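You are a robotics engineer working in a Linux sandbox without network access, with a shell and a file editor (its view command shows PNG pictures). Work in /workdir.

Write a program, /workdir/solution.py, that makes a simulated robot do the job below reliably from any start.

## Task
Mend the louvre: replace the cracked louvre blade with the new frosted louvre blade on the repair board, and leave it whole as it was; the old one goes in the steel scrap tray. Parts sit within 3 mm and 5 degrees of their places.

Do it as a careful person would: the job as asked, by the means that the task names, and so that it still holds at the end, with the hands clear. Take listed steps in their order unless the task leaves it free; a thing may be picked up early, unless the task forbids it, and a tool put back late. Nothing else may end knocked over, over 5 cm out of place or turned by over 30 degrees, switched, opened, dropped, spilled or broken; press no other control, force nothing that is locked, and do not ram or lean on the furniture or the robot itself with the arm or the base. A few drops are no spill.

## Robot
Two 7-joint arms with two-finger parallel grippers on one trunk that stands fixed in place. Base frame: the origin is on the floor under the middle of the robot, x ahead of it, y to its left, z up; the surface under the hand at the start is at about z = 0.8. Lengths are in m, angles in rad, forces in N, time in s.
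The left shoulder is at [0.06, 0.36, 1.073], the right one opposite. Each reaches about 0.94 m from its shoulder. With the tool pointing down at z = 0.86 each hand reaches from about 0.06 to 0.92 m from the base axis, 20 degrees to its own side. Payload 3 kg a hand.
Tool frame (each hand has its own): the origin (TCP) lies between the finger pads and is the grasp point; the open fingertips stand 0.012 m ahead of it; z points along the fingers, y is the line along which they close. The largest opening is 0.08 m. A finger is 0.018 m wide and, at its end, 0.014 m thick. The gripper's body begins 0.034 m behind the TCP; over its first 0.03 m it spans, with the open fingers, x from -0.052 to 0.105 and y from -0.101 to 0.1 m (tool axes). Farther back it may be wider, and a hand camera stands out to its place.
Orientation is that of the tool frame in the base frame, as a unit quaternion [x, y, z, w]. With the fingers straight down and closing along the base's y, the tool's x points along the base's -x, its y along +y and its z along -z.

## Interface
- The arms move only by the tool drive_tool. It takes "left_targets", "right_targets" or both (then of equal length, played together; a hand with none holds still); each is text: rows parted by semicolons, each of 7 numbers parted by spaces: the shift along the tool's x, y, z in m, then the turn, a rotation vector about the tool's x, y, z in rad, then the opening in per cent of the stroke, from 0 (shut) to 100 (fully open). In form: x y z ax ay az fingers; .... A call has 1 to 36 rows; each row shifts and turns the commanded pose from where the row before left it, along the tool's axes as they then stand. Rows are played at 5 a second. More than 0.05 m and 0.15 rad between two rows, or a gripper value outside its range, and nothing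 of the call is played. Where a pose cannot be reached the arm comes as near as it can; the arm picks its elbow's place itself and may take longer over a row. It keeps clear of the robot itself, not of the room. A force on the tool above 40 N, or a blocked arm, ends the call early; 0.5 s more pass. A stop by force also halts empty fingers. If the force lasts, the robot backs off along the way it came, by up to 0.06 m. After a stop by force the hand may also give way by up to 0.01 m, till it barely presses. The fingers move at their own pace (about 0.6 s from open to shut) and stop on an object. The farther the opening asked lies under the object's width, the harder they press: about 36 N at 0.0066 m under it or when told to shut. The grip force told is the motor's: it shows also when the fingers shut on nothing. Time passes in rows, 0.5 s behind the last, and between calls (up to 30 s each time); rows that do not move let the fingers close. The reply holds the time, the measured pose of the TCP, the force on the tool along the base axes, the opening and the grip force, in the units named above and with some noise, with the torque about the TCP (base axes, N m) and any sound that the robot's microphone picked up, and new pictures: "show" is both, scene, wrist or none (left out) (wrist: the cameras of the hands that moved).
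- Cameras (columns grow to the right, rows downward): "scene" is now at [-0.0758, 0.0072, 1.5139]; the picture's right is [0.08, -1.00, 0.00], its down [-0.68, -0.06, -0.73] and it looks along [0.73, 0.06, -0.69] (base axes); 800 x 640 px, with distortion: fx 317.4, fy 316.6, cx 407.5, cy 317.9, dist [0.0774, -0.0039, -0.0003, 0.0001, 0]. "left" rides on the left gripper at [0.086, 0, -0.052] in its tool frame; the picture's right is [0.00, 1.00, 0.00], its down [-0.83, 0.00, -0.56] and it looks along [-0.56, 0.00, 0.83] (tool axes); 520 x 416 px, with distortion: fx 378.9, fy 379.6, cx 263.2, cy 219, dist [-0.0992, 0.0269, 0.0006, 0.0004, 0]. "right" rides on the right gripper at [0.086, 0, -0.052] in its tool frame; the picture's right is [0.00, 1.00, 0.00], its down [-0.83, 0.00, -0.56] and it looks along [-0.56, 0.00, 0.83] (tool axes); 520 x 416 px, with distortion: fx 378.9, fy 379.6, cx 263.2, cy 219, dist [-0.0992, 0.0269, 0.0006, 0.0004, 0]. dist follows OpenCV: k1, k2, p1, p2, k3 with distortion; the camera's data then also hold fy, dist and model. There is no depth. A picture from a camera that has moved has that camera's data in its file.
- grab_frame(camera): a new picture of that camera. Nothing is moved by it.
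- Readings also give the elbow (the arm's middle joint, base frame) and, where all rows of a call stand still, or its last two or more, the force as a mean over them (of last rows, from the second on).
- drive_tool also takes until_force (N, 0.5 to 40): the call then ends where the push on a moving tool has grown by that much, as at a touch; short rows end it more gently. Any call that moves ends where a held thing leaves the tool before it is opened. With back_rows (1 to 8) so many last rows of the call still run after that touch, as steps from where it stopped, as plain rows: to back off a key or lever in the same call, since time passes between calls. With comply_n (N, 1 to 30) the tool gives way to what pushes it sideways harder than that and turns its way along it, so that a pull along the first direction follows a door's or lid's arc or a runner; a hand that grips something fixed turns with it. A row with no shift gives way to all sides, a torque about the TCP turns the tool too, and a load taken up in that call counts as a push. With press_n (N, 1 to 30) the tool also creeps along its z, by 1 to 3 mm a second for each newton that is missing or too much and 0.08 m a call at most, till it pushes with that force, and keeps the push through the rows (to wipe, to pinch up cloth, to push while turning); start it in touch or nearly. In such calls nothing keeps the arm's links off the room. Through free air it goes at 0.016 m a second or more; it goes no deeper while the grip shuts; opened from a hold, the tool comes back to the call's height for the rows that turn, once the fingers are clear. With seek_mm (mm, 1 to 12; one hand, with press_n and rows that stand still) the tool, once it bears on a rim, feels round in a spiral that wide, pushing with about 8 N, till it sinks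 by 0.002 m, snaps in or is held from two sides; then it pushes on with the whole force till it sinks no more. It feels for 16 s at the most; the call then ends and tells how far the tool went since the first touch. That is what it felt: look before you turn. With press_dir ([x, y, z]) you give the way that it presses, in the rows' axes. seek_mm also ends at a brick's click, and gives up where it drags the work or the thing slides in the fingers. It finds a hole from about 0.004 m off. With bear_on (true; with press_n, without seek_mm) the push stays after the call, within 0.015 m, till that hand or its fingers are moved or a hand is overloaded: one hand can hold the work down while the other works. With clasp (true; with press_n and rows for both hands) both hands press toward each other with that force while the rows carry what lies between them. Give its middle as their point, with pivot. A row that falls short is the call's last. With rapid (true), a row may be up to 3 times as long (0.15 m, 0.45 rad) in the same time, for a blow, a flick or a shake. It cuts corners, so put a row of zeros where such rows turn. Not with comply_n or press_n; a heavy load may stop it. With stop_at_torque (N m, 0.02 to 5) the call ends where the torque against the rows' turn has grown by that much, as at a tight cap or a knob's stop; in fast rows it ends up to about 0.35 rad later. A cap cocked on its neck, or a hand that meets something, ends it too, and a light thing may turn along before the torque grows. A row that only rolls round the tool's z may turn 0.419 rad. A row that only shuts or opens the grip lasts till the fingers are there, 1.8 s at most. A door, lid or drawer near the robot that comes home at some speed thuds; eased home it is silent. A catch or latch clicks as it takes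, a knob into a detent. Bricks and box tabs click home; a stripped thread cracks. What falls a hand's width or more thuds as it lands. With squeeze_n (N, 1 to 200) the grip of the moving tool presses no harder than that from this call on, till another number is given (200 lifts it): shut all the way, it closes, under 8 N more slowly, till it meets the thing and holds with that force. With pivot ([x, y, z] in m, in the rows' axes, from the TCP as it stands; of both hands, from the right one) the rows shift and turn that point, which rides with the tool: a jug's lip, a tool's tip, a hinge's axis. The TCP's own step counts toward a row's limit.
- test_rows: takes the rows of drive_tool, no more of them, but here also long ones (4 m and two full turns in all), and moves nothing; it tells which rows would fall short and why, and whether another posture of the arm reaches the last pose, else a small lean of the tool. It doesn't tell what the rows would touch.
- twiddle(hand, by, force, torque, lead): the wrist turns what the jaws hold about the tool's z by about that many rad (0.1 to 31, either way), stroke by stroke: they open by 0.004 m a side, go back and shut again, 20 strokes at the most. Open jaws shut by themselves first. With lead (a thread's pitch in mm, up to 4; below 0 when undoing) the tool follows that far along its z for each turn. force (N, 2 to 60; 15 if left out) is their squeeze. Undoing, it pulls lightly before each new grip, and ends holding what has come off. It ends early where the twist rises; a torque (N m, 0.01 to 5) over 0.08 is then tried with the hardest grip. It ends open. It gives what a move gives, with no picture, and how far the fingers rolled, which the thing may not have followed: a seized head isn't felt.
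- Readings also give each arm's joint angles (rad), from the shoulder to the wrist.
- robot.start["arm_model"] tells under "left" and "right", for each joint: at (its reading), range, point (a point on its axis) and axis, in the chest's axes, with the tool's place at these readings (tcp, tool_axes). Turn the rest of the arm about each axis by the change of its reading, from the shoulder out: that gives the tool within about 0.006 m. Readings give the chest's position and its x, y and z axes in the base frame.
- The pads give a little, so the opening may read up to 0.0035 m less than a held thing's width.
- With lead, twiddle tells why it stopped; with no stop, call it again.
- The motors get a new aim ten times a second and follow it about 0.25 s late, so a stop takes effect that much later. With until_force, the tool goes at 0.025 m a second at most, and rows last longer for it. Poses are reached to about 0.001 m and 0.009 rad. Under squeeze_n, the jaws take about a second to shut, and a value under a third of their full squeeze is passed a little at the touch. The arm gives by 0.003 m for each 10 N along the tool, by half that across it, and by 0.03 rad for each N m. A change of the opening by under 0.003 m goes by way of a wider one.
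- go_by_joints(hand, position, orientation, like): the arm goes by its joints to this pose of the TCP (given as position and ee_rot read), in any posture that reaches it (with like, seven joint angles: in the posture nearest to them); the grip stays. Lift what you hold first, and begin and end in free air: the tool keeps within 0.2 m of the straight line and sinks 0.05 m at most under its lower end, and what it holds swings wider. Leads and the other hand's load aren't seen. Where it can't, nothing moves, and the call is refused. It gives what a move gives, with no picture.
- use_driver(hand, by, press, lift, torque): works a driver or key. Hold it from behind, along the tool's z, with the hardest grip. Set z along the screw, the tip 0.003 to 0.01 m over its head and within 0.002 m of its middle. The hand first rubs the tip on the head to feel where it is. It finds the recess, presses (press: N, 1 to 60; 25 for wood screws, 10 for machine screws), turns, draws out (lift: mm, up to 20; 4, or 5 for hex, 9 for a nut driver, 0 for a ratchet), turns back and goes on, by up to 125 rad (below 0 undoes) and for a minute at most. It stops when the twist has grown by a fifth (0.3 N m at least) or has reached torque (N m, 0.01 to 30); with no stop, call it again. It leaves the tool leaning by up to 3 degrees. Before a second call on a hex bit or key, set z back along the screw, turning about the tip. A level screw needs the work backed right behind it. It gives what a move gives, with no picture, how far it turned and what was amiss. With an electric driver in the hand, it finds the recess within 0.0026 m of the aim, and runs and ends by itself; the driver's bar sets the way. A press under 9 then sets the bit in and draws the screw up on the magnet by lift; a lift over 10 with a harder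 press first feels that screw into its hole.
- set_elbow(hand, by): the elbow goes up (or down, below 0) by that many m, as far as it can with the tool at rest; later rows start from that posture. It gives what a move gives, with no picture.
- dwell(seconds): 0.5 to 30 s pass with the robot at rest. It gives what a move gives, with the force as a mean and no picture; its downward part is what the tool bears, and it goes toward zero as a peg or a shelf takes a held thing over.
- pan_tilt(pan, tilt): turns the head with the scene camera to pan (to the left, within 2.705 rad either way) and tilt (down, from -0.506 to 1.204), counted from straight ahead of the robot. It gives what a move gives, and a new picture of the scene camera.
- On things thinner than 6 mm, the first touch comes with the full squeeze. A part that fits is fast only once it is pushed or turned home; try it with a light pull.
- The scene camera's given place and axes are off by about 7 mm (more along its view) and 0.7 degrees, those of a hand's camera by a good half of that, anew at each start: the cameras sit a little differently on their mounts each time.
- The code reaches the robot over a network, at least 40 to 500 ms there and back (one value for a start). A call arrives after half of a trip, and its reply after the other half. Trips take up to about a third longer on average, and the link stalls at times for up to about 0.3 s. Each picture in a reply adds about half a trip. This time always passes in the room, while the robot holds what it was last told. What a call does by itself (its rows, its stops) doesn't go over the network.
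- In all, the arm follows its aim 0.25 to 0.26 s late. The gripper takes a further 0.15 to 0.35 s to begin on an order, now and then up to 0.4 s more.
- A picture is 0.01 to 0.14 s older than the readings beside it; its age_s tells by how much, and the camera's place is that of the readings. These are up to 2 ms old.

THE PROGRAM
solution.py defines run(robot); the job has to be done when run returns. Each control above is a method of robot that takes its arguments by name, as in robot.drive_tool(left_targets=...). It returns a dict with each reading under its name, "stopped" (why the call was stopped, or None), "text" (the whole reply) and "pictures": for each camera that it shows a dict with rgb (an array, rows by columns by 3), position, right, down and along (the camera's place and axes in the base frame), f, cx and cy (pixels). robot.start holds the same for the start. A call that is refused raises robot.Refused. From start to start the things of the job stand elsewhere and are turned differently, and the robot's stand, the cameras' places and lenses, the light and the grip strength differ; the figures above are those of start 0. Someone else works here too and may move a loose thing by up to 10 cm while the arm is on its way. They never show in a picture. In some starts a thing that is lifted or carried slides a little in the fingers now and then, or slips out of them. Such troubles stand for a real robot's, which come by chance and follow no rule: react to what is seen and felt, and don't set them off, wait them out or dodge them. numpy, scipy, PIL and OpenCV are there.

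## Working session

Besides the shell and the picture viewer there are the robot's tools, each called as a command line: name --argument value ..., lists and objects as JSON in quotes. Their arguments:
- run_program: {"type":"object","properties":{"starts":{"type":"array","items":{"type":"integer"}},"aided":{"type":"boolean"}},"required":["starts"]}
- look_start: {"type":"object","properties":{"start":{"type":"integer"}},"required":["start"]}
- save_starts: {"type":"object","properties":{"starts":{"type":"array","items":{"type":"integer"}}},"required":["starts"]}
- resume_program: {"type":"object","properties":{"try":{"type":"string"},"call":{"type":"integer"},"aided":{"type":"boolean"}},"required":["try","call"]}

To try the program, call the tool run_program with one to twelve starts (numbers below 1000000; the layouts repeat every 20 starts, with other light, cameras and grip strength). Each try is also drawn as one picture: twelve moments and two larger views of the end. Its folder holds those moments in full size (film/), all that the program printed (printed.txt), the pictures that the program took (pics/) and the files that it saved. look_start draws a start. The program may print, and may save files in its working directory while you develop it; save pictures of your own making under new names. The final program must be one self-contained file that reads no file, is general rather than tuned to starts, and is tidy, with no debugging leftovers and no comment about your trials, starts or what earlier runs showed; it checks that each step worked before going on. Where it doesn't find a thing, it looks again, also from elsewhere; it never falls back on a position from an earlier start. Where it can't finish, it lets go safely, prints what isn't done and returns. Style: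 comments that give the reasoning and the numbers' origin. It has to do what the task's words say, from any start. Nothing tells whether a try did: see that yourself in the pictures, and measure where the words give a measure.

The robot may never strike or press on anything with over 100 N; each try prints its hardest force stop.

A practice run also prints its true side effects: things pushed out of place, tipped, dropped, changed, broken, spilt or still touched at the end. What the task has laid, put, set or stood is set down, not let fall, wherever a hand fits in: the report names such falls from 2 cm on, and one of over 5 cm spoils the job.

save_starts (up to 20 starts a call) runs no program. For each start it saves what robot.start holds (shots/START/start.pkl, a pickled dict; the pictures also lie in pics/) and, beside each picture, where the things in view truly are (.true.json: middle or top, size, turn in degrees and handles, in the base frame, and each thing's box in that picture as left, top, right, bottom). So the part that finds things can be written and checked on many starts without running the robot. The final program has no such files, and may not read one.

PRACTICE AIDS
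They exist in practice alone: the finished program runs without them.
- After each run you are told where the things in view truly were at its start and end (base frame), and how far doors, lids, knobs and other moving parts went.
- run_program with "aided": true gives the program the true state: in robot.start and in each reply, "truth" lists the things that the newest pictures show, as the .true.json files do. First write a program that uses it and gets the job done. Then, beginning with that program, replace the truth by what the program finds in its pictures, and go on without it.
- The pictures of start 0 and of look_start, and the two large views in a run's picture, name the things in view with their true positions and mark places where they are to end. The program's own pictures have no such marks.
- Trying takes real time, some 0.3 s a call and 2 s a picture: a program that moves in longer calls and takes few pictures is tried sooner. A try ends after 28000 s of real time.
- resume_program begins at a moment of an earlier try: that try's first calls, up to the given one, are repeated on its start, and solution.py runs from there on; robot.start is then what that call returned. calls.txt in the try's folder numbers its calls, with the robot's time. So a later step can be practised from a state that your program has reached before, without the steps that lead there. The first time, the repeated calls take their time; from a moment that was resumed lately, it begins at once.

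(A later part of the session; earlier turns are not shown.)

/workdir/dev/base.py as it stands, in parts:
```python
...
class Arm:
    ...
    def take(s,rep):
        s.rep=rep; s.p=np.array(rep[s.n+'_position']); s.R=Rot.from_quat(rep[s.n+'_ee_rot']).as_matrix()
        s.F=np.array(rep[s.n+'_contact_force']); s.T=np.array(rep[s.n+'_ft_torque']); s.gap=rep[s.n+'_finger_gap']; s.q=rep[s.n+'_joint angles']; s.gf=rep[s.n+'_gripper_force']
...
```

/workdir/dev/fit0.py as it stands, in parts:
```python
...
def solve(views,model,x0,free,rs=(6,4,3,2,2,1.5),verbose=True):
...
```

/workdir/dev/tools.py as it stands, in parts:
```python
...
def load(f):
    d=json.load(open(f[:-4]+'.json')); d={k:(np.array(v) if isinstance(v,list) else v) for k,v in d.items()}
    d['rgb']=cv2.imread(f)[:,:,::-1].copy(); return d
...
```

View /workdir/v/o0.png

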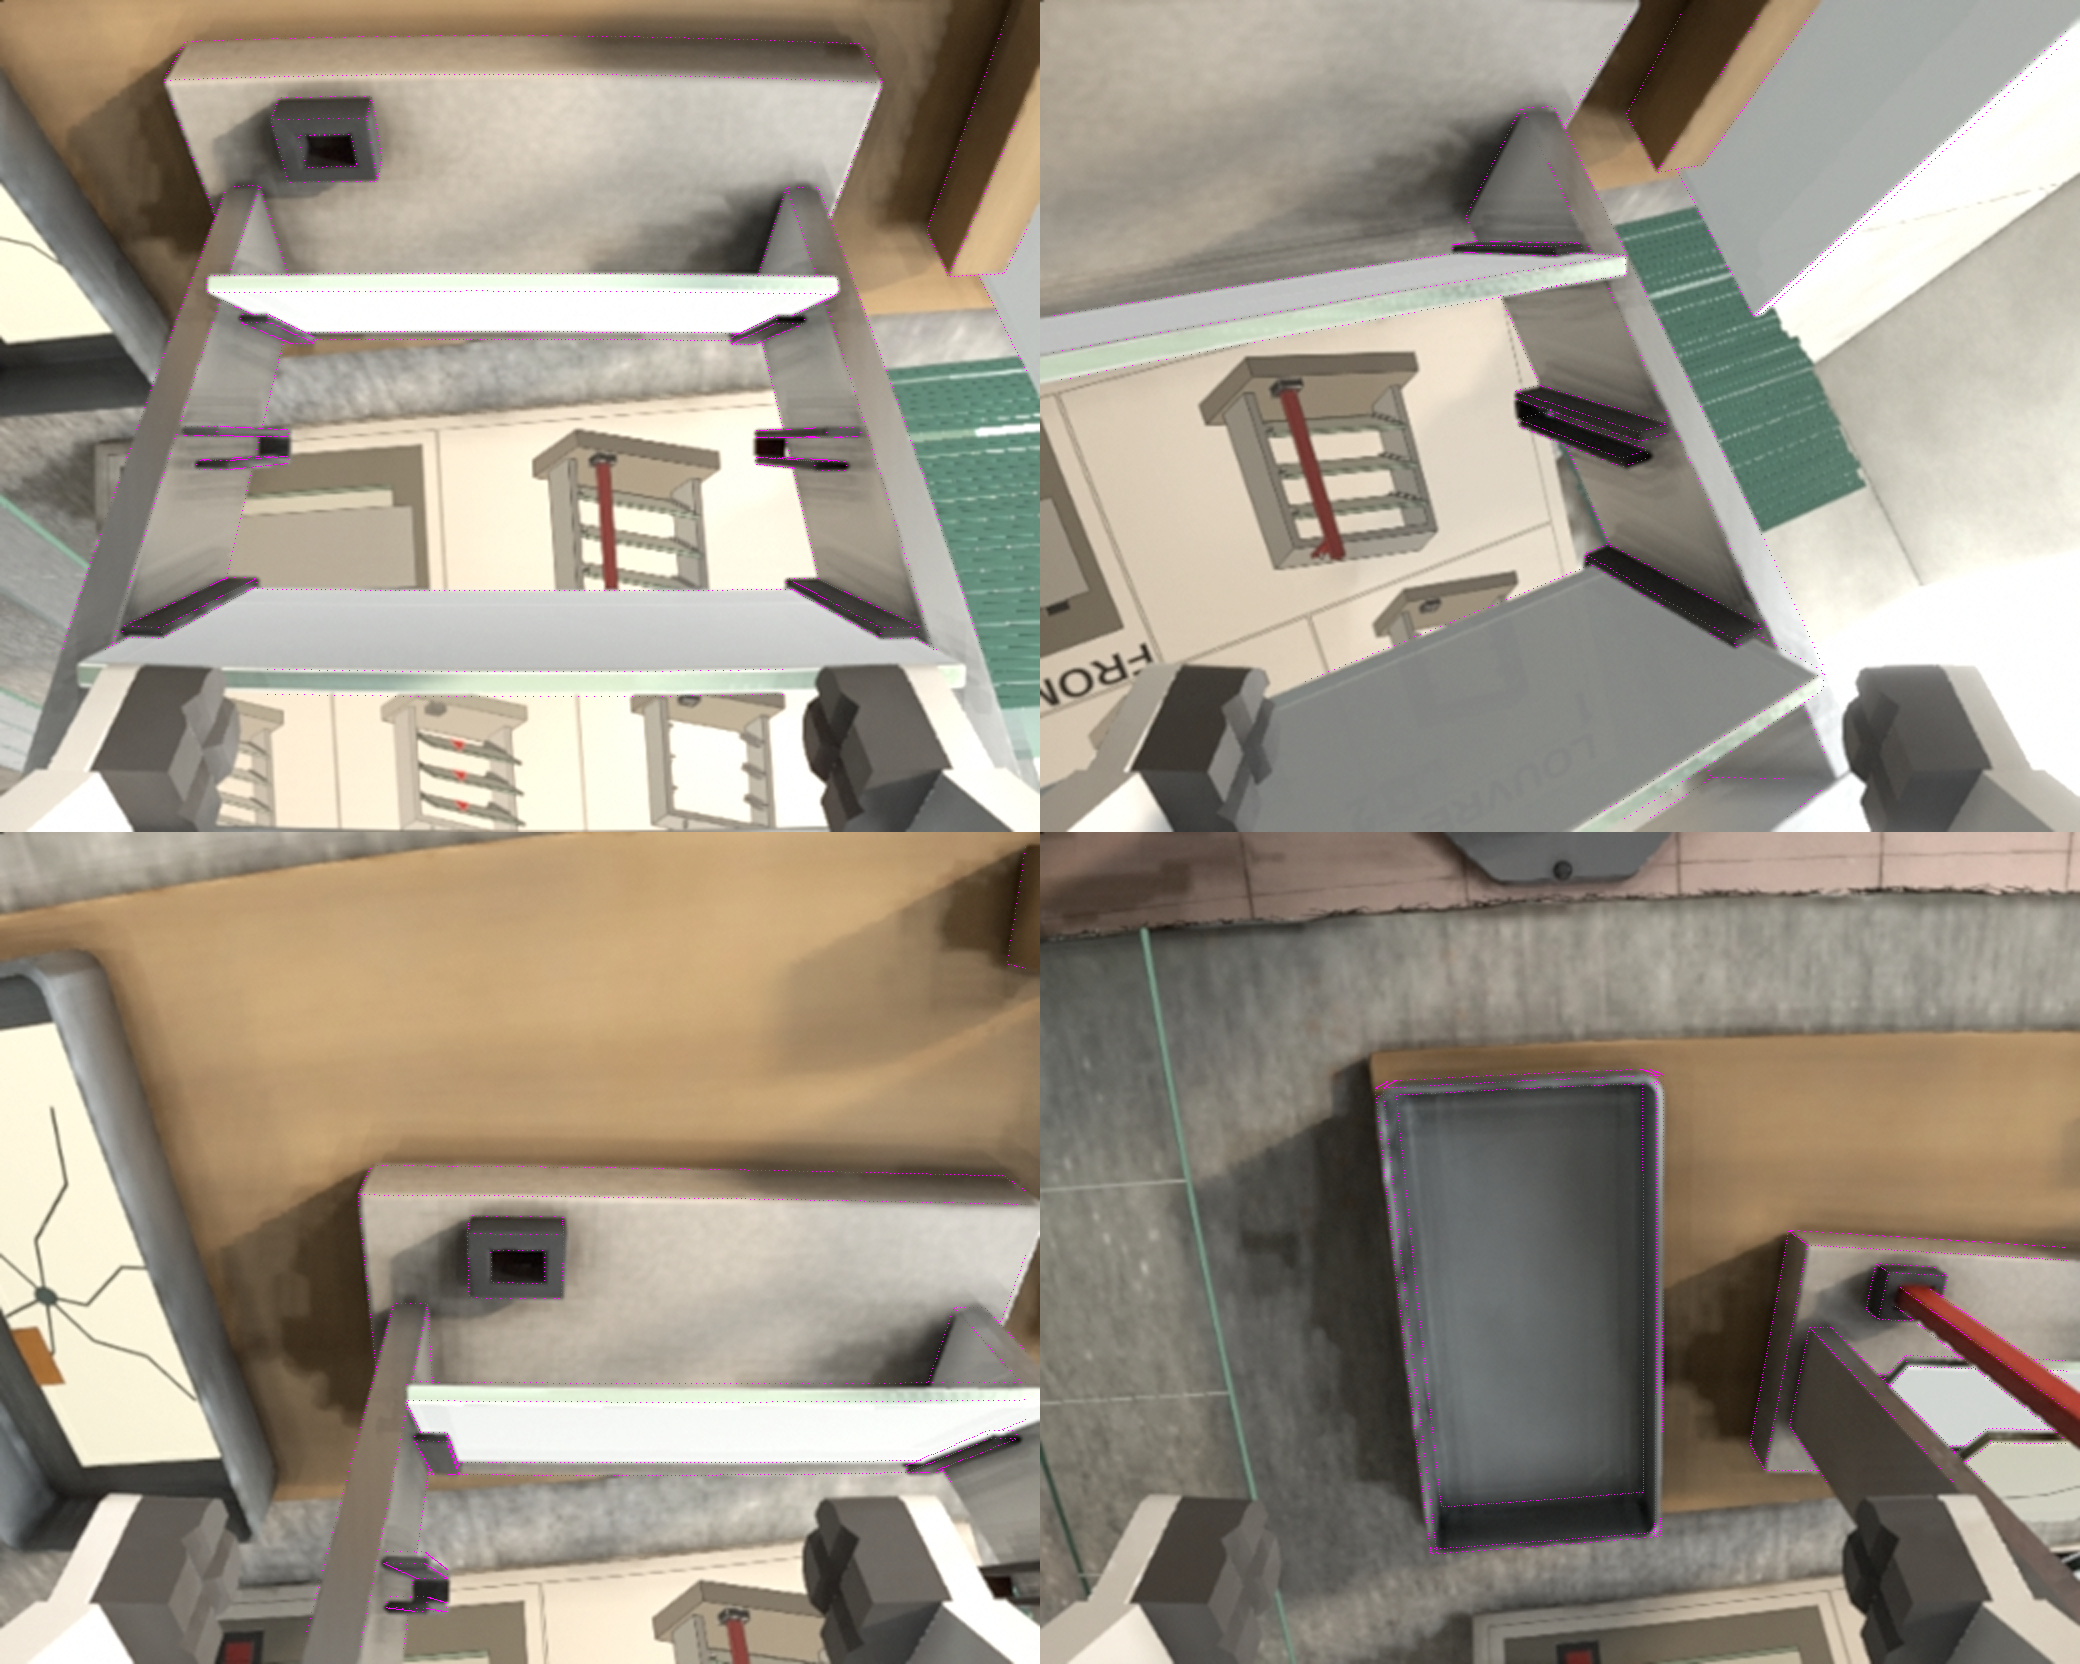

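```bash
cd /workdir; mkdir -p src; cat > src/a_geom.py <<'EOF'
import cv2
import numpy as np
from scipy.spatial.transform import Rotation

MM = 1e-3
DEG = np.pi / 180
EX, EY, EZ = np.eye(3)


class Failed(Exception):
    """A step that could not be done; the text says which."""


# ---------------------------------------------------------------- poses (4 x 4 matrices)

def pose(position=(0, 0, 0), turn=(0, 0, 0)):
    """A pose from a position and a rotation vector or matrix."""
    out = np.eye(4)
    turn = np.asarray(turn, float)
    out[:3, :3] = turn if turn.ndim == 2 else Rotation.from_rotvec(turn).as_matrix()
    out[:3, 3] = position
    return out


def shift(x=0.0, y=0.0, z=0.0):
    return pose((x, y, z))


def turned(axis, angle):
    return pose(turn=np.asarray(axis) * angle)


def tool_axes(along, closing):
    """A tool orientation from the fingers' direction and their closing line."""
    return pose(turn=np.column_stack([np.cross(closing, along), closing, along]))


def inv(p):
    return pose(-p[:3, :3].T @ p[:3, 3], p[:3, :3].T)


def apply(p, points):
    return np.asarray(points, float) @ p[:3, :3].T + p[:3, 3]


def rotvec(p):
    return Rotation.from_matrix(p[:3, :3]).as_rotvec()


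def heading(p):
    return np.arctan2(p[1, 0], p[0, 0])


def difference(a, b):
    """Distance and angle between two poses."""
    d = inv(a) @ b
    return np.linalg.norm(d[:3, 3]), np.linalg.norm(rotvec(d))


def between(a, b, share):
    """The pose that share of the way from a to b: straight line, even turn."""
    turn = a @ pose(turn=share * rotvec(inv(a) @ b))
    return pose(a[:3, 3] + share * (b[:3, 3] - a[:3, 3]), turn[:3, :3])


def unit(v):
    return v / np.linalg.norm(v, axis=-1, keepdims=True)


# ---------------------------------------------------------------- shapes (lists of boxes)

def box(x, y, z, frame=np.eye(4)):
    """A box from its three spans in mm, as (pose of its middle, half sizes)."""
    spans = np.array([x, y, z], float) * MM
    return frame @ pose(spans.mean(1)), np.abs(spans[:, 1] - spans[:, 0]) / 2


def placed(p, boxes):
    return [(p @ middle, half) for middle, half in boxes]


def edge_points(boxes, spacing):
    """Points along all edges of the boxes, and the edge's direction at each."""
    points, directions = [], []
    for middle, half in boxes:
        for axis in range(3):
            count = int(round(2 * half[axis] / spacing))
            for signs in ((1, 1), (1, -1), (-1, 1), (-1, -1)) if count else ():
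                local = np.empty((count, 3))
                local[:, axis] = (np.arange(count) + 0.5) * 2 / count - 1
                local[:, [(axis + 1) % 3, (axis + 2) % 3]] = signs
                points.append(apply(middle, local * half))
                directions.append(np.tile(middle[:3, axis], (count, 1)))
    return np.vstack(points), np.vstack(directions)


def hidden(eye, points, boxes):
    """Which points have a box between them and the eye. The boxes are shrunk by 0.3 mm so
    that an edge is not hidden by the box it belongs to."""
    out = np.zeros(len(points), bool)
    for middle, half in boxes:
        start = (eye - middle[:3, 3]) @ middle[:3, :3]
        ray = (points - eye) @ middle[:3, :3] + 1e-12
        half = np.maximum(half - 0.3 * MM, 1e-6)
        a, b = (-half - start) / ray, (half - start) / ray
        enter, leave = np.minimum(a, b).max(1), np.maximum(a, b).min(1)
        out |= (enter < leave) & (enter < 1) & (leave > 0)
    return out


def clearance(some, others):
    """Least distance between two shapes, below zero where they overlap. Two boxes come
    nearest at an edge of one of them, so points on the edges are enough."""
    least = np.inf
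    for first, second in ((some, others), (others, some)):
        points = edge_points(first, 4 * MM)[0]
        for middle, half in second:
            over = np.abs(apply(inv(middle), points)) - half
            distance = np.linalg.norm(np.maximum(over, 0), axis=1) + np.minimum(over.max(1), 0)
            least = min(least, distance.min())
    return least


# The parts' sizes were measured from close pictures taken from many sides. Things that stand
# on the repair board have their origin on it, with x away from the robot and y to its left.
BENCH_Z = 0.800
BOARD_Z = 0.809

# A blade: x across its width (the way it slides in), y along its length, z its normal.
BLADE = [box((-40, 40), (-90, 90), (-2.5, 2.5))]
BLADE_HALF_WIDTH = 0.040
SLOPE = 35 * DEG
SEATS = [shift(z=height * MM) @ turned(EY, SLOPE) for height in (65, 121, 177)]

# The keeper bar: origin in the middle of its foot, x toward the tab that hooks over the pin.
# Its edges are rounded, so the outline that shows is 0.4 mm inside its 10 x 16 mm section.
KEEPER = [box((-4.6, 4.6), (-7.5, 7.5), (0, 240.3)), box((4.6, 45), (-7.5, 7.5), (211.4, 216.2))]
KEEPER_SEAT = shift(-41.2 * MM, -62.1 * MM, 26 * MM)
SOCKET_DEPTH = 0.011

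FRAME = [box((-59.7, 59.7), (-112, 112), (0, 24.6)),
         box((-19.6, 33.8), (92, 103.5), (24.6, 225)),
         box((-19.6, 33.8), (-92, -103.5), (24.6, 225)),
         box((-19.6, 33.8), (-103.5, 103.5), (225, 236.6)),
         box((-11.4, 11.4), (-14.7, 14.7), (-1.4, 11), KEEPER_SEAT)]
SOCKET_MOUTH = [box((-5.8, 5.8), (-8.5, 8.5), (10.9, 11.1), KEEPER_SEAT)]
# Each slot is a pair of rails on either jamb, 6.7 mm apart; the lower rail reaches 9 mm
# farther out than the upper one.
RAILS = [box(reach, (side * 81.5, side * 91.5), height, seat)
         for seat in SEATS for side in (1, -1)
         for reach, height in (((-20, 43), (-5.3, -2.8)), ((-11, 43), (4, 6.5)))]

# The rack holds the new blade on edge in a slot that is open at both ends.
RACK = [box((-74.5, 74.5), (side * 3.4, side * 25.7), (0, 27.6)) for side in (1, -1)]
RACK_BLOCK = [box((-112, -78), (-83, -43), (0, 29.6))]
RACK_SEAT = shift(z=48 * MM) @ tool_axes(EY, EX)

TRAY = ([box((-112.4, 112.4), (side * 54.5, side * 57.5), (0, 34)) for side in (1, -1)]
        + [box((side * 109.4, side * 112.4), (-57.5, 57.5), (0, 34)) for side in (1, -1)])
TRAY_FLOOR = 0.004
TRAY_HALF_WIDTH = 0.0545

FINGERTIP = 0.012
STROKE = 0.080
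CAMERA_ON_TOOL = pose((0.086, 0, -0.052), [[0, -0.8273, -0.5618], [1, 0, 0], [0, -0.5618, 0.8273]])
DOWN = tool_axes(-EZ, EY)


def hand_shape(gap):
    """Fingers, body, side box, camera and wrist in the tool frame."""
    half = gap / 2 / MM
    fingers = [box((-10, 10), (side * half, side * (half + thick)), span)
               for side in (1, -1) for thick, span in ((15, (-7, 12)), (27, (-34, -7)))]
    return fingers + [box((-21, 21), (-102, 102), (-105, -34)),
                      box((-53, -21), (-30, 30), (-85, -44)),
                      box((21, 105), (-15, 15), (-100, -58)),
                      box((-46, 46), (-46, 46), (-260, -95)),
                      box((20, 85), (20, 85), (-150, -105))]
EOF
cat > src/b_vision.py <<'EOF'


# ---------------------------------------------------------------- seeing

class View:
    """One picture and its camera. mount is that camera's error on its mount: a shift and a
    turn in the camera's axes."""

    def __init__(self, camera, picture, mount, in_the_way=()):
        self.camera = camera
        self.mount = mount
        self.in_the_way = list(in_the_way)
        self.rgb = cv2.GaussianBlur(picture["rgb"].astype(np.float32), (0, 0), 0.6)
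        self.size = np.array(self.rgb.shape[1::-1])
        axes = np.column_stack([picture["right"], picture["down"], picture["along"]])
        self.told = pose(picture["position"], Rotation.from_matrix(axes).as_matrix())
        self.focal = np.array([picture["f"], picture.get("fy", picture["f"])])
        self.centre = np.array([picture["cx"], picture["cy"]])
        self.lens = picture.get("dist", np.zeros(5))

    @property
    def pose(self):
        return self.told @ pose(self.mount[:3], self.mount[3:])

    def project(self, points):
        """Pixels of points (OpenCV's lens model); far outside for what the lens can't see."""
        local = apply(inv(self.pose), points)
        depth = np.maximum(local[..., 2], 1e-3)
        x, y = local[..., 0] / depth, local[..., 1] / depth
        k1, k2, p1, p2, k3 = self.lens
        r = x * x + y * y
        radial = 1 + r * (k1 + r * (k2 + r * k3))
        bent = np.stack([x * radial + 2 * p1 * x * y + p2 * (r + 2 * x * x),
                         y * radial + p1 * (r + 2 * y * y) + 2 * p2 * x * y], -1)
        return np.where((r > 3)[..., None], -1000.0, bent * self.focal + self.centre)

    def sees(self, points, others):
        pixels = self.project(points)
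        shown = ((pixels > 5) & (pixels < self.size - 6)).all(1)
        shown[shown] = ~hidden(self.pose[:3, 3], points[shown], others + self.in_the_way)
        return shown

    def outline(self, boxes, others, spacing):
        """The edge points of boxes that show here, their pixels and the normals there."""
        points, directions = edge_points(boxes, spacing)
        shown = self.sees(points, boxes + others)
        points, directions = points[shown], directions[shown]
        pixels = self.project(points)
        along = unit(self.project(points + directions * 0.1 * MM) - pixels + 1e-9)
        return points, pixels, along[:, ::-1] * (-1, 1)

    def sample(self, image, pixels):
        """The image's values at pixels, an array of rows by columns by 2."""
        return cv2.remap(image, pixels.astype(np.float32), None, cv2.INTER_LINEAR)

    def colours(self, points):
        return self.sample(self.rgb, self.project(points)[None])[0]

    def edge_offsets(self, pixels, normals, reach):
        """How far along each normal the picture's nearest clear edge lies, and its contrast
        in grey levels per pixel (0 where there is none within reach)."""
        steps = np.arange(-reach - 1, reach + 1.01, 0.5)
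        line = pixels[:, None] + normals[:, None] * steps[:, None]
        sideways = (normals[:, ::-1] * (-1, 1))[:, None]
        # Averaging along the edge keeps grain and texture from counting as edges.
        profile = np.mean([cv2.remap(self.rgb, (line + k * sideways).astype(np.float32), None,
                                     cv2.INTER_CUBIC, borderMode=cv2.BORDER_REPLICATE)
                           for k in (-2, -1, 0, 1, 2)], 0)
        slope = np.linalg.norm(profile[:, 2:] - profile[:, :-2], axis=2)
        before, here, after, steps = slope[:, :-2], slope[:, 1:-1], slope[:, 2:], steps[2:-2]
        merit = ((here > before) & (here >= after) & (here > 6)) * np.sqrt(here) \
            * np.exp(-0.5 * (steps / (0.6 * reach)) ** 2)
        best = np.arange(len(pixels)), merit.argmax(1)
        a, b, c = before[best], here[best], after[best]
        offsets = steps[best[1]] + 0.25 * (a - c) / np.minimum(a - 2 * b + c, -1e-6)
        return offsets, b * (merit[best] > 0)

    def edge_maps(self, blur):
        """For eight directions, how much each pixel looks like an edge with that normal."""
        dx = cv2.Sobel(self.rgb, cv2.CV_32F, 1, 0) / 4
        dy = cv2.Sobel(self.rgb, cv2.CV_32F, 0, 1) / 4
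        slopes = [np.linalg.norm(dx * np.cos(a) + dy * np.sin(a), axis=2).astype(np.float32)
                  for a in np.arange(8) * np.pi / 8]
        maps = []
        for k in range(8):
            excess = np.maximum(slopes[k] - 2 * slopes[(k + 4) % 8], 0)
            maps.append(cv2.GaussianBlur(excess / (excess + 15), (0, 0), blur))
        return np.array(maps)

    def support(self, boxes, others=()):
        """The share of a shape's outline that has an edge within a pixel of it."""
        points, pixels, normals = self.outline(boxes, list(others), 3 * MM)
        if len(points) < 10:
            return 0.0
        offsets, contrast = self.edge_offsets(pixels, normals, 2)
        return float(np.mean((np.abs(offsets) < 1) & (contrast > 10)))


def redness(rgb):
    """1 for the keeper's red, 0 for anything as dull as wood or the old blade's orange tag."""
    share = rgb[..., 0] / (rgb.sum(-1) + 10)
    return np.clip((share - 0.52) / 0.06, 0, 1) * (rgb[..., 1] < 1.5 * rgb[..., 2] + 12)


def search(view, boxes, guess, reach, swing, others=()):
    """Slide a shape by up to reach (x, y) and turn it by up to swing about the vertical;
    returns the pose in which its outline lies best on the picture's edges. The grid is as fine
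    as 2 pixels are there, or coarser, with blurred edges and a second pass, if that is too many."""
    pixel = np.linalg.norm(guess[:3, 3] - view.pose[:3, 3]) / view.focal[0]
    step = max(2 * pixel, np.sqrt(reach[0] * reach[1]) / 25)
    maps = view.edge_maps(0.6 * step / pixel)
    xs, ys = (np.arange(-r, r + step / 2, step) for r in reach)
    slides = np.stack(np.meshgrid(xs, ys, 0.0), -1).reshape(-1, 3)
    # A turn of step / 0.1 m moves the ends of these parts by about one step.
    angles = np.linspace(-swing, swing, 2 * int(swing * 0.1 / step) + 3)
    best, best_score = guess, -np.inf
    for angle in angles:
        trial = pose(guess[:3, 3], (turned(EZ, angle) @ guess)[:3, :3])
        shape = placed(trial, boxes)
        points, directions = edge_points(shape, 12 * MM)
        shown = ~hidden(view.pose[:3, 3], points, shape + list(others))
        points, directions = points[shown], directions[shown]
        along = view.project(points + directions * MM) - view.project(points)
        bins = np.round(np.arctan2(along[:, 0], -along[:, 1]) * 8 / np.pi).astype(int) % 8
        pixels = np.round(view.project(points + slides[:, None])).astype(int)
        inside = ((pixels >= 0) & (pixels < view.size)).all(-1)
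        pixels[~inside] = 0
        scores = (maps[bins, pixels[..., 1], pixels[..., 0]] * inside).mean(1)
        if scores.max() > best_score:
            best, best_score = pose(slides[scores.argmax()]) @ trial, scores.max()
    if step > 2.5 * pixel:
        return search(view, boxes, best, (2 * step, 2 * step), 20 * step, others)
    return best


class Target:
    """A shape to be fitted: where it is thought to be, and how far (one standard deviation,
    shifts then turns, in its own axes) it may be from there."""

    def __init__(self, boxes, guess, spread):
        self.boxes, self.guess, self.spread = boxes, guess, np.array(spread, float)
        self.pose = guess

    @property
    def shape(self):
        return placed(self.pose, self.boxes)


# What stands on the board is level and at the board's height; only x, y and heading are open.
STANDING = (20 * MM, 20 * MM, 0.2 * MM, 0.001, 0.001, 0.2)
# Neighbouring points of an edge share their error, so each counts as less than its 0.3 pixel.
PIXEL_SPREAD = 1.5


def fit(views, targets, mounts, reaches=(6, 4, 2.5, 1.5, 1.5), others=()):
    """Move the targets, and the cameras on their mounts, until the outlines lie on the edges in
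    all views (robust Gauss-Newton, seeking edges ever nearer). mounts gives each camera's error
    as (mean, covariance); returns the same after these views."""
    cameras = sorted({view.camera for view in views})
    blocks = [slice(6 * k, 6 * k + 6) for k in range(len(cameras) + len(targets))]
    of_camera, of_target = dict(zip(cameras, blocks)), blocks[len(cameras):]
    prior = np.zeros((6 * len(blocks),) * 2)
    for camera, block in of_camera.items():
        prior[block, block] = np.linalg.inv(mounts[camera][1])
    state = np.zeros(len(prior))
    for target, block in zip(targets, of_target):
        prior[block, block] = np.diag(target.spread ** -2.0)
        away = inv(target.guess) @ target.pose
        state[block] = np.r_[away[:3, 3], rotvec(away)]
    information = prior

    def take_state():
        for view in views:
            view.mount = mounts[view.camera][0] + state[of_camera[view.camera]]
        for target, block in zip(targets, of_target):
            target.pose = target.guess @ pose(state[block][:3], state[block][3:])

    take_state()
    for reach in reaches:
        rows, misses, weights = [np.zeros((0, len(state)))], [[]], [[]]
        for view in views:
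            for target, block in zip(targets, of_target):
                rest = [b for t in targets if t is not target for b in t.shape] + list(others)
                points, pixels, normals = view.outline(target.shape, rest, 3 * MM)
                if not len(points):
                    continue
                offsets, contrast = view.edge_offsets(pixels, normals, reach)
                # How many pixels the outline moves along its normal for a shift of the point.
                pull = np.column_stack([((view.project(points + 1e-5 * e) - pixels) * normals).sum(1)
                                        for e in np.eye(3)]) / 1e-5
                row = np.zeros((len(points), len(state)))
                for where, body, sign in ((block, target.pose, 1), (of_camera[view.camera], view.pose, -1)):
                    twist = np.cross(points - body[:3, 3], pull)
                    row[:, where] = sign * np.hstack([pull @ body[:3, :3], twist @ body[:3, :3]])
                rows.append(row)
                misses.append(offsets)
                weights.append(np.minimum(contrast / 25, 1) ** 2 / PIXEL_SPREAD ** 2)
        rows, misses, weights = np.vstack(rows), np.concatenate(misses), np.concatenate(weights)
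        step = np.zeros(len(state))
        for _ in range(8):
            trust = weights / (1 + ((misses - rows @ step) / (0.3 * reach)) ** 2)
            information = prior + (rows.T * trust) @ rows
            step = np.linalg.solve(information, (rows.T * trust) @ misses - prior @ state)
        state = state + step
        take_state()
    covariance = np.linalg.inv(information)
    return {**mounts, **{camera: (mounts[camera][0] + state[block], covariance[block, block])
                         for camera, block in of_camera.items()}}


def mount_prior(offset, angle):
    return np.zeros(6), np.diag([offset ** 2] * 3 + [angle ** 2] * 3)


def louvre_shape(blades=(0, 1, 2), keeper=True, fine=True):
    """The frame with the blades of these slots and perhaps the keeper; fine adds the small parts."""
    shape = FRAME + [b for k in blades for b in placed(SEATS[k], BLADE)]
    if keeper:
        shape = shape + placed(KEEPER_SEAT, KEEPER)
    if fine:
        shape = shape + RAILS + ([] if keeper else SOCKET_MOUTH)
    return shape


def spot_louvre(view):
    """The whole louvre's rough pose. The keeper is the only tall red thing, so the place on the
    board where an upright bar looks reddest is the socket; the edges then give the heading."""
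    xs, ys = np.arange(0.15, 0.85, 4 * MM), np.arange(-0.5, 0.5, 3 * MM)
    feet = np.stack(np.meshgrid(xs, ys, BOARD_Z + KEEPER_SEAT[2, 3]), -1).reshape(-1, 1, 3)
    bars = view.project(feet + np.outer(np.linspace(SOCKET_DEPTH, 0.24, 20), EZ))
    red = redness(view.rgb).astype(np.float32)
    scores = np.concatenate([view.sample(red, part).mean(1) for part in np.array_split(bars, 4)])
    if scores.max() < 0.5:
        return None
    foot = feet[scores > 0.95 * scores.max(), 0].mean(0)
    shape = placed(inv(KEEPER_SEAT), louvre_shape(fine=False))
    return search(view, shape, pose(foot), (0.03, 0.02), 50 * DEG) @ inv(KEEPER_SEAT)
EOF
cat > dev/lib.py <<'EOF'
import sys,json,glob,pickle,time
import numpy as np, cv2
np.set_printoptions(suppress=True,precision=2,linewidth=200)
exec(''.join(open(f).read() for f in sorted(glob.glob('/workdir/src/[a-y]_*.py'))))
def loadpic(f):
    d=json.load(open(f[:-4]+'.json')); d={k:(np.array(v) if isinstance(v,list) else v) for k,v in d.items()}
    d['rgb']=cv2.imread(f)[:,:,::-1].copy(); return d
def truth(i):
    t=json.load(open(f'/workdir/shots/{i%20}/pics/000_scene.true.json'))['things']
    g=lambda n:[x for x in t if x['name']==n]
    fr=g('louvre frame')[0]; nb=[b for b in g('frosted louvre blade') if b['tilt']>80][0]; tr=g('steel scrap tray')[0]
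    P=lambda c,y: pose((c[0],c[1],BOARD_Z),(0,0,y*DEG))
    return P(fr['centre'],fr['yaw']+90),P(nb['centre'],nb['yaw']),P(tr['top'],tr['yaw']+90)
def xyy(p): return np.array([p[0,3]*1e3,p[1,3]*1e3,heading(p)/DEG])
def overlay(v,shapes,s=2):
    im=cv2.resize((255*(np.clip(v.rgb[:,:,::-1],0,255)/255.)**0.8).astype(np.uint8),None,fx=s,fy=s,interpolation=cv2.INTER_CUBIC)
    cols=[(255,0,255),(0,255,0),(255,255,0),(0,255,255)]
    for k,sh in enumerate(shapes):
        for x,y in v.outline(sh,[b for o in shapes if o is not sh for b in o],0.0015)[1]: im[int((y+.5)*s),int((x+.5)*s)]=cols[k%4]
    return im
EOF
cat > dev/t4.py <<'EOF'
from lib import *
for i in [int(a) for a in sys.argv[1:]] or range(20):
    v=View('scene',loadpic(f'../shots/{i}/pics/000_scene.png'),np.zeros(6)); fr,rk,tr=truth(i)
    t0=time.time(); p=spot_louvre(v); t1=time.time()
    lou=placed(p,louvre_shape(fine=False))
    rs=RACK+RACK_BLOCK+placed(RACK_SEAT,BLADE)
    r=search(v,rs,pose(p[:3,3]+[0,.2,0]),(0.12,0.10),15*DEG,lou); t=search(v,TRAY,pose(p[:3,3]+[0,-.25,0]),(0.15,0.12),20*DEG,lou)
    print(i,xyy(p)-xyy(fr),xyy(r)-xyy(rk),xyy(t)-xyy(tr),'sup %.2f %.2f %.2f'%(v.support(lou),v.support(placed(r,rs),lou),v.support(placed(t,TRAY),lou)),'%.1f %.1f'%(t1-t0,time.time()-t1))
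EOF
cd dev; python3 t4.py
```

```text
0 [ 5.64  9.01 -2.38] [3.37 9.17 1.  ] [7.58 9.48 1.  ] sup 0.60 0.75 0.54 1.0 1.7
1 [13.96 -2.75  0.75] [2.38 6.65 1.  ] [112.62  79.02 -12.  ] sup 0.53 0.54 0.30 0.9 1.8
2 [-2.55 12.13 -0.06] [-1.88 15.46  2.  ] [-5.85 13.2  -1.14] sup 0.79 0.63 0.52 1.0 2.1
3 [-13.51  -0.91  -3.22] [-11.89  -4.29   0.  ] [-17.53   2.37  -2.86] sup 0.59 0.75 0.49 1.1 2.3
4 [-10.31   0.55  -0.42] [-9.66  2.81  0.5 ] [-9.24  0.35  0.14] sup 0.75 0.34 0.47 1.1 2.4
5 [-2.84  4.78 -0.88] [-4.42  6.59  2.  ] [-7.09  3.22 -0.86] sup 0.78 0.68 0.57 1.0 2.0
6 [ 1.57 10.21  1.56] [ 0.51 14.15  2.  ] [ 8.44  6.08 -1.  ] sup 0.74 0.54 0.48 1.0 2.1
7 [-6.82  7.02 -1.9 ] [-7.36  5.9   1.  ] [-10.73   9.55   1.  ] sup 0.50 0.77 0.44 1.2 2.5
8 [13.15  7.91  0.88] [13.61 10.24  1.  ] [154.56  99.09  -1.71] sup 0.62 0.76 0.23 0.9 2.0
9 [-2.26  0.29 -0.65] [-4.79 -1.08  2.  ] [ 2.63 -1.02 -1.33] sup 0.70 0.72 0.52 0.9 2.1
10 [ 5.12 -8.77  0.67] [  7.85 -12.47   1.  ] [  7.46 -11.93   0.86] sup 0.72 0.71 0.48 1.0 2.2
11 [-7.03 -1.65 -0.78] [-12.13   3.81   1.  ] [-12.51  -3.13  -1.71] sup 0.69 0.86 0.57 1.1 2.2
12 [ 8.93 10.75  3.  ] [10.37 14.21  0.  ] [10.17  8.42  0.  ] sup 0.67 0.43 0.60 0.9 1.6
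13 [ 5.33 -9.22  1.84] [  6.16 -10.56  -1.  ] [  7.35 -13.6   -1.  ] sup 0.72 0.64 0.70 1.1 2.4
14 [ -2.86 -14.54  -1.47] [ -9.03 -15.57   1.  ] [78.94 86.9  -7.71] sup 0.62 0.64 0.39 1.0 2.1
15 [-0.83 -4.15  1.16] [-5.13 -2.02 -1.  ] [-0.83 -8.62 -0.86] sup 0.67 0.73 0.62 1.3 2.2
16 [ 3.98 21.99 -2.89] [ 2.82 28.37  1.  ] [ 0.67 22.6  -1.57] sup 0.66 0.63 0.50 1.1 2.1
17 [-9.59  5.95 -0.86] [-12.7    7.19   3.  ] [-13.32  12.4   -0.33] sup 0.68 0.64 0.67 0.8 1.4
18 [ 6.03 -5.43 -1.65] [ 5.2  -8.39  0.  ] [ 11.8  -11.51  -0.14] sup 0.73 0.74 0.74 1.0 2.0
19 [ 0.99 -4.39 -0.74] [ 0.28 -1.94  0.  ] [ 0.52 -2.22 -2.86] sup 0.81 0.87 0.48 1.2 2.5
```

```bash
cd /workdir; ls; ls src dev runs; cat src/a_geom.py
```

```text
dev
pics
runs
shots
solution.py
src
start0
v
dev:
base.py
e1.py
e2.py
e3.py
e4.py
fit0.py
kin.py
lib.py
mont.py
t1.py
t2.py
t3.py
t4.py
tools.py
x2.json
x3.json

runs:
002_start1
003_start0
004_start0
005_start0
006_start0

src:
a_geom.py
b_vision.py
import cv2
import numpy as np
from scipy.spatial.transform import Rotation

MM = 1e-3
DEG = np.pi / 180
EX, EY, EZ = np.eye(3)


class Failed(Exception):
    """A step that could not be done; the text says which."""


# ---------------------------------------------------------------- poses (4 x 4 matrices)

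def pose(position=(0, 0, 0), turn=(0, 0, 0)):
    """A pose from a position and a rotation vector or matrix."""
    out = np.eye(4)
    turn = np.asarray(turn, float)
    out[:3, :3] = turn if turn.ndim == 2 else Rotation.from_rotvec(turn).as_matrix()
    out[:3, 3] = position
    return out


def shift(x=0.0, y=0.0, z=0.0):
    return pose((x, y, z))


def turned(axis, angle):
    return pose(turn=np.asarray(axis) * angle)


def tool_axes(along, closing):
    """A tool orientation from the fingers' direction and their closing line."""
    return pose(turn=np.column_stack([np.cross(closing, along), closing, along]))


def inv(p):
    return pose(-p[:3, :3].T @ p[:3, 3], p[:3, :3].T)


def apply(p, points):
    return np.asarray(points, float) @ p[:3, :3].T + p[:3, 3]


def rotvec(p):
    return Rotation.from_matrix(p[:3, :3]).as_rotvec()


def heading(p):
    return np.arctan2(p[1, 0], p[0, 0])


def difference(a, b):
    """Distance and angle between two poses."""
    d = inv(a) @ b
    return np.linalg.norm(d[:3, 3]), np.linalg.norm(rotvec(d))


def between(a, b, share):
    """The pose that share of the way from a to b: straight line, even turn."""
    turn = a @ pose(turn=share * rotvec(inv(a) @ b))
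    return pose(a[:3, 3] + share * (b[:3, 3] - a[:3, 3]), turn[:3, :3])


def unit(v):
    return v / np.linalg.norm(v, axis=-1, keepdims=True)


# ---------------------------------------------------------------- shapes (lists of boxes)

def box(x, y, z, frame=np.eye(4)):
    """A box from its three spans in mm, as (pose of its middle, half sizes)."""
    spans = np.array([x, y, z], float) * MM
    return frame @ pose(spans.mean(1)), np.abs(spans[:, 1] - spans[:, 0]) / 2


def placed(p, boxes):
    return [(p @ middle, half) for middle, half in boxes]


def edge_points(boxes, spacing):
    """Points along all edges of the boxes, and the edge's direction at each."""
    points, directions = [], []
    for middle, half in boxes:
        for axis in range(3):
            count = int(round(2 * half[axis] / spacing))
            for signs in ((1, 1), (1, -1), (-1, 1), (-1, -1)) if count else ():
                local = np.empty((count, 3))
                local[:, axis] = (np.arange(count) + 0.5) * 2 / count - 1
                local[:, [(axis + 1) % 3, (axis + 2) % 3]] = signs
                points.append(apply(middle, local * half))
                directions.append(np.tile(middle[:3, axis], (count, 1)))
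    return np.vstack(points), np.vstack(directions)


def hidden(eye, points, boxes):
    """Which points have a box between them and the eye. The boxes are shrunk by 0.3 mm so
    that an edge is not hidden by the box it belongs to."""
    out = np.zeros(len(points), bool)
    for middle, half in boxes:
        start = (eye - middle[:3, 3]) @ middle[:3, :3]
        ray = (points - eye) @ middle[:3, :3] + 1e-12
        half = np.maximum(half - 0.3 * MM, 1e-6)
        a, b = (-half - start) / ray, (half - start) / ray
        enter, leave = np.minimum(a, b).max(1), np.maximum(a, b).min(1)
        out |= (enter < leave) & (enter < 1) & (leave > 0)
    return out


def clearance(some, others):
    """Least distance between two shapes, below zero where they overlap. Two boxes come
    nearest at an edge of one of them, so points on the edges are enough."""
    least = np.inf
    for first, second in ((some, others), (others, some)):
        points = edge_points(first, 4 * MM)[0]
        for middle, half in second:
            over = np.abs(apply(inv(middle), points)) - half
            distance = np.linalg.norm(np.maximum(over, 0), axis=1) + np.minimum(over.max(1), 0)
            least = min(least, distance.min())
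    return least


# The parts' sizes were measured from close pictures taken from many sides. Things that stand
# on the repair board have their origin on it, with x away from the robot and y to its left.
BENCH_Z = 0.800
BOARD_Z = 0.809

# A blade: x across its width (the way it slides in), y along its length, z its normal.
BLADE = [box((-40, 40), (-90, 90), (-2.5, 2.5))]
BLADE_HALF_WIDTH = 0.040
SLOPE = 35 * DEG
SEATS = [shift(z=height * MM) @ turned(EY, SLOPE) for height in (65, 121, 177)]

# The keeper bar: origin in the middle of its foot, x toward the tab that hooks over the pin.
# Its edges are rounded, so the outline that shows is 0.4 mm inside its 10 x 16 mm section.
KEEPER = [box((-4.6, 4.6), (-7.5, 7.5), (0, 240.3)), box((4.6, 45), (-7.5, 7.5), (211.4, 216.2))]
KEEPER_SEAT = shift(-41.2 * MM, -62.1 * MM, 26 * MM)
SOCKET_DEPTH = 0.011

FRAME = [box((-59.7, 59.7), (-112, 112), (0, 24.6)),
         box((-19.6, 33.8), (92, 103.5), (24.6, 225)),
         box((-19.6, 33.8), (-92, -103.5), (24.6, 225)),
         box((-19.6, 33.8), (-103.5, 103.5), (225, 236.6)),
         box((-11.4, 11.4), (-14.7, 14.7), (-1.4, 11), KEEPER_SEAT)]
SOCKET_MOUTH = [box((-5.8, 5.8), (-8.5, 8.5), (10.9, 11.1), KEEPER_SEAT)]
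# Each slot is a pair of rails on either jamb, 6.7 mm apart; the lower rail reaches 9 mm
# farther out than the upper one.
RAILS = [box(reach, (side * 81.5, side * 91.5), height, seat)
         for seat in SEATS for side in (1, -1)
         for reach, height in (((-20, 43), (-5.3, -2.8)), ((-11, 43), (4, 6.5)))]

# The rack holds the new blade on edge in a slot that is open at both ends.
RACK = [box((-74.5, 74.5), (side * 3.4, side * 25.7), (0, 27.6)) for side in (1, -1)]
RACK_BLOCK = [box((-112, -78), (-83, -43), (0, 29.6))]
RACK_SEAT = shift(z=48 * MM) @ tool_axes(EY, EX)

TRAY = ([box((-112.4, 112.4), (side * 54.5, side * 57.5), (0, 34)) for side in (1, -1)]
        + [box((side * 109.4, side * 112.4), (-57.5, 57.5), (0, 34)) for side in (1, -1)])
TRAY_FLOOR = 0.004
TRAY_HALF_WIDTH = 0.0545

FINGERTIP = 0.012
STROKE = 0.080
CAMERA_ON_TOOL = pose((0.086, 0, -0.052), [[0, -0.8273, -0.5618], [1, 0, 0], [0, -0.5618, 0.8273]])
DOWN = tool_axes(-EZ, EY)


def hand_shape(gap):
    """Fingers, body, side box, camera and wrist in the tool frame."""
    half = gap / 2 / MM
    fingers = [box((-10, 10), (side * half, side * (half + thick)), span)
               for side in (1, -1) for thick, span in ((15, (-7, 12)), (27, (-34, -7)))]
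    return fingers + [box((-21, 21), (-102, 102), (-105, -34)),
                      box((-53, -21), (-30, 30), (-85, -44)),
                      box((21, 105), (-15, 15), (-100, -58)),
                      box((-46, 46), (-46, 46), (-260, -95)),
                      box((20, 85), (20, 85), (-150, -105))]
```

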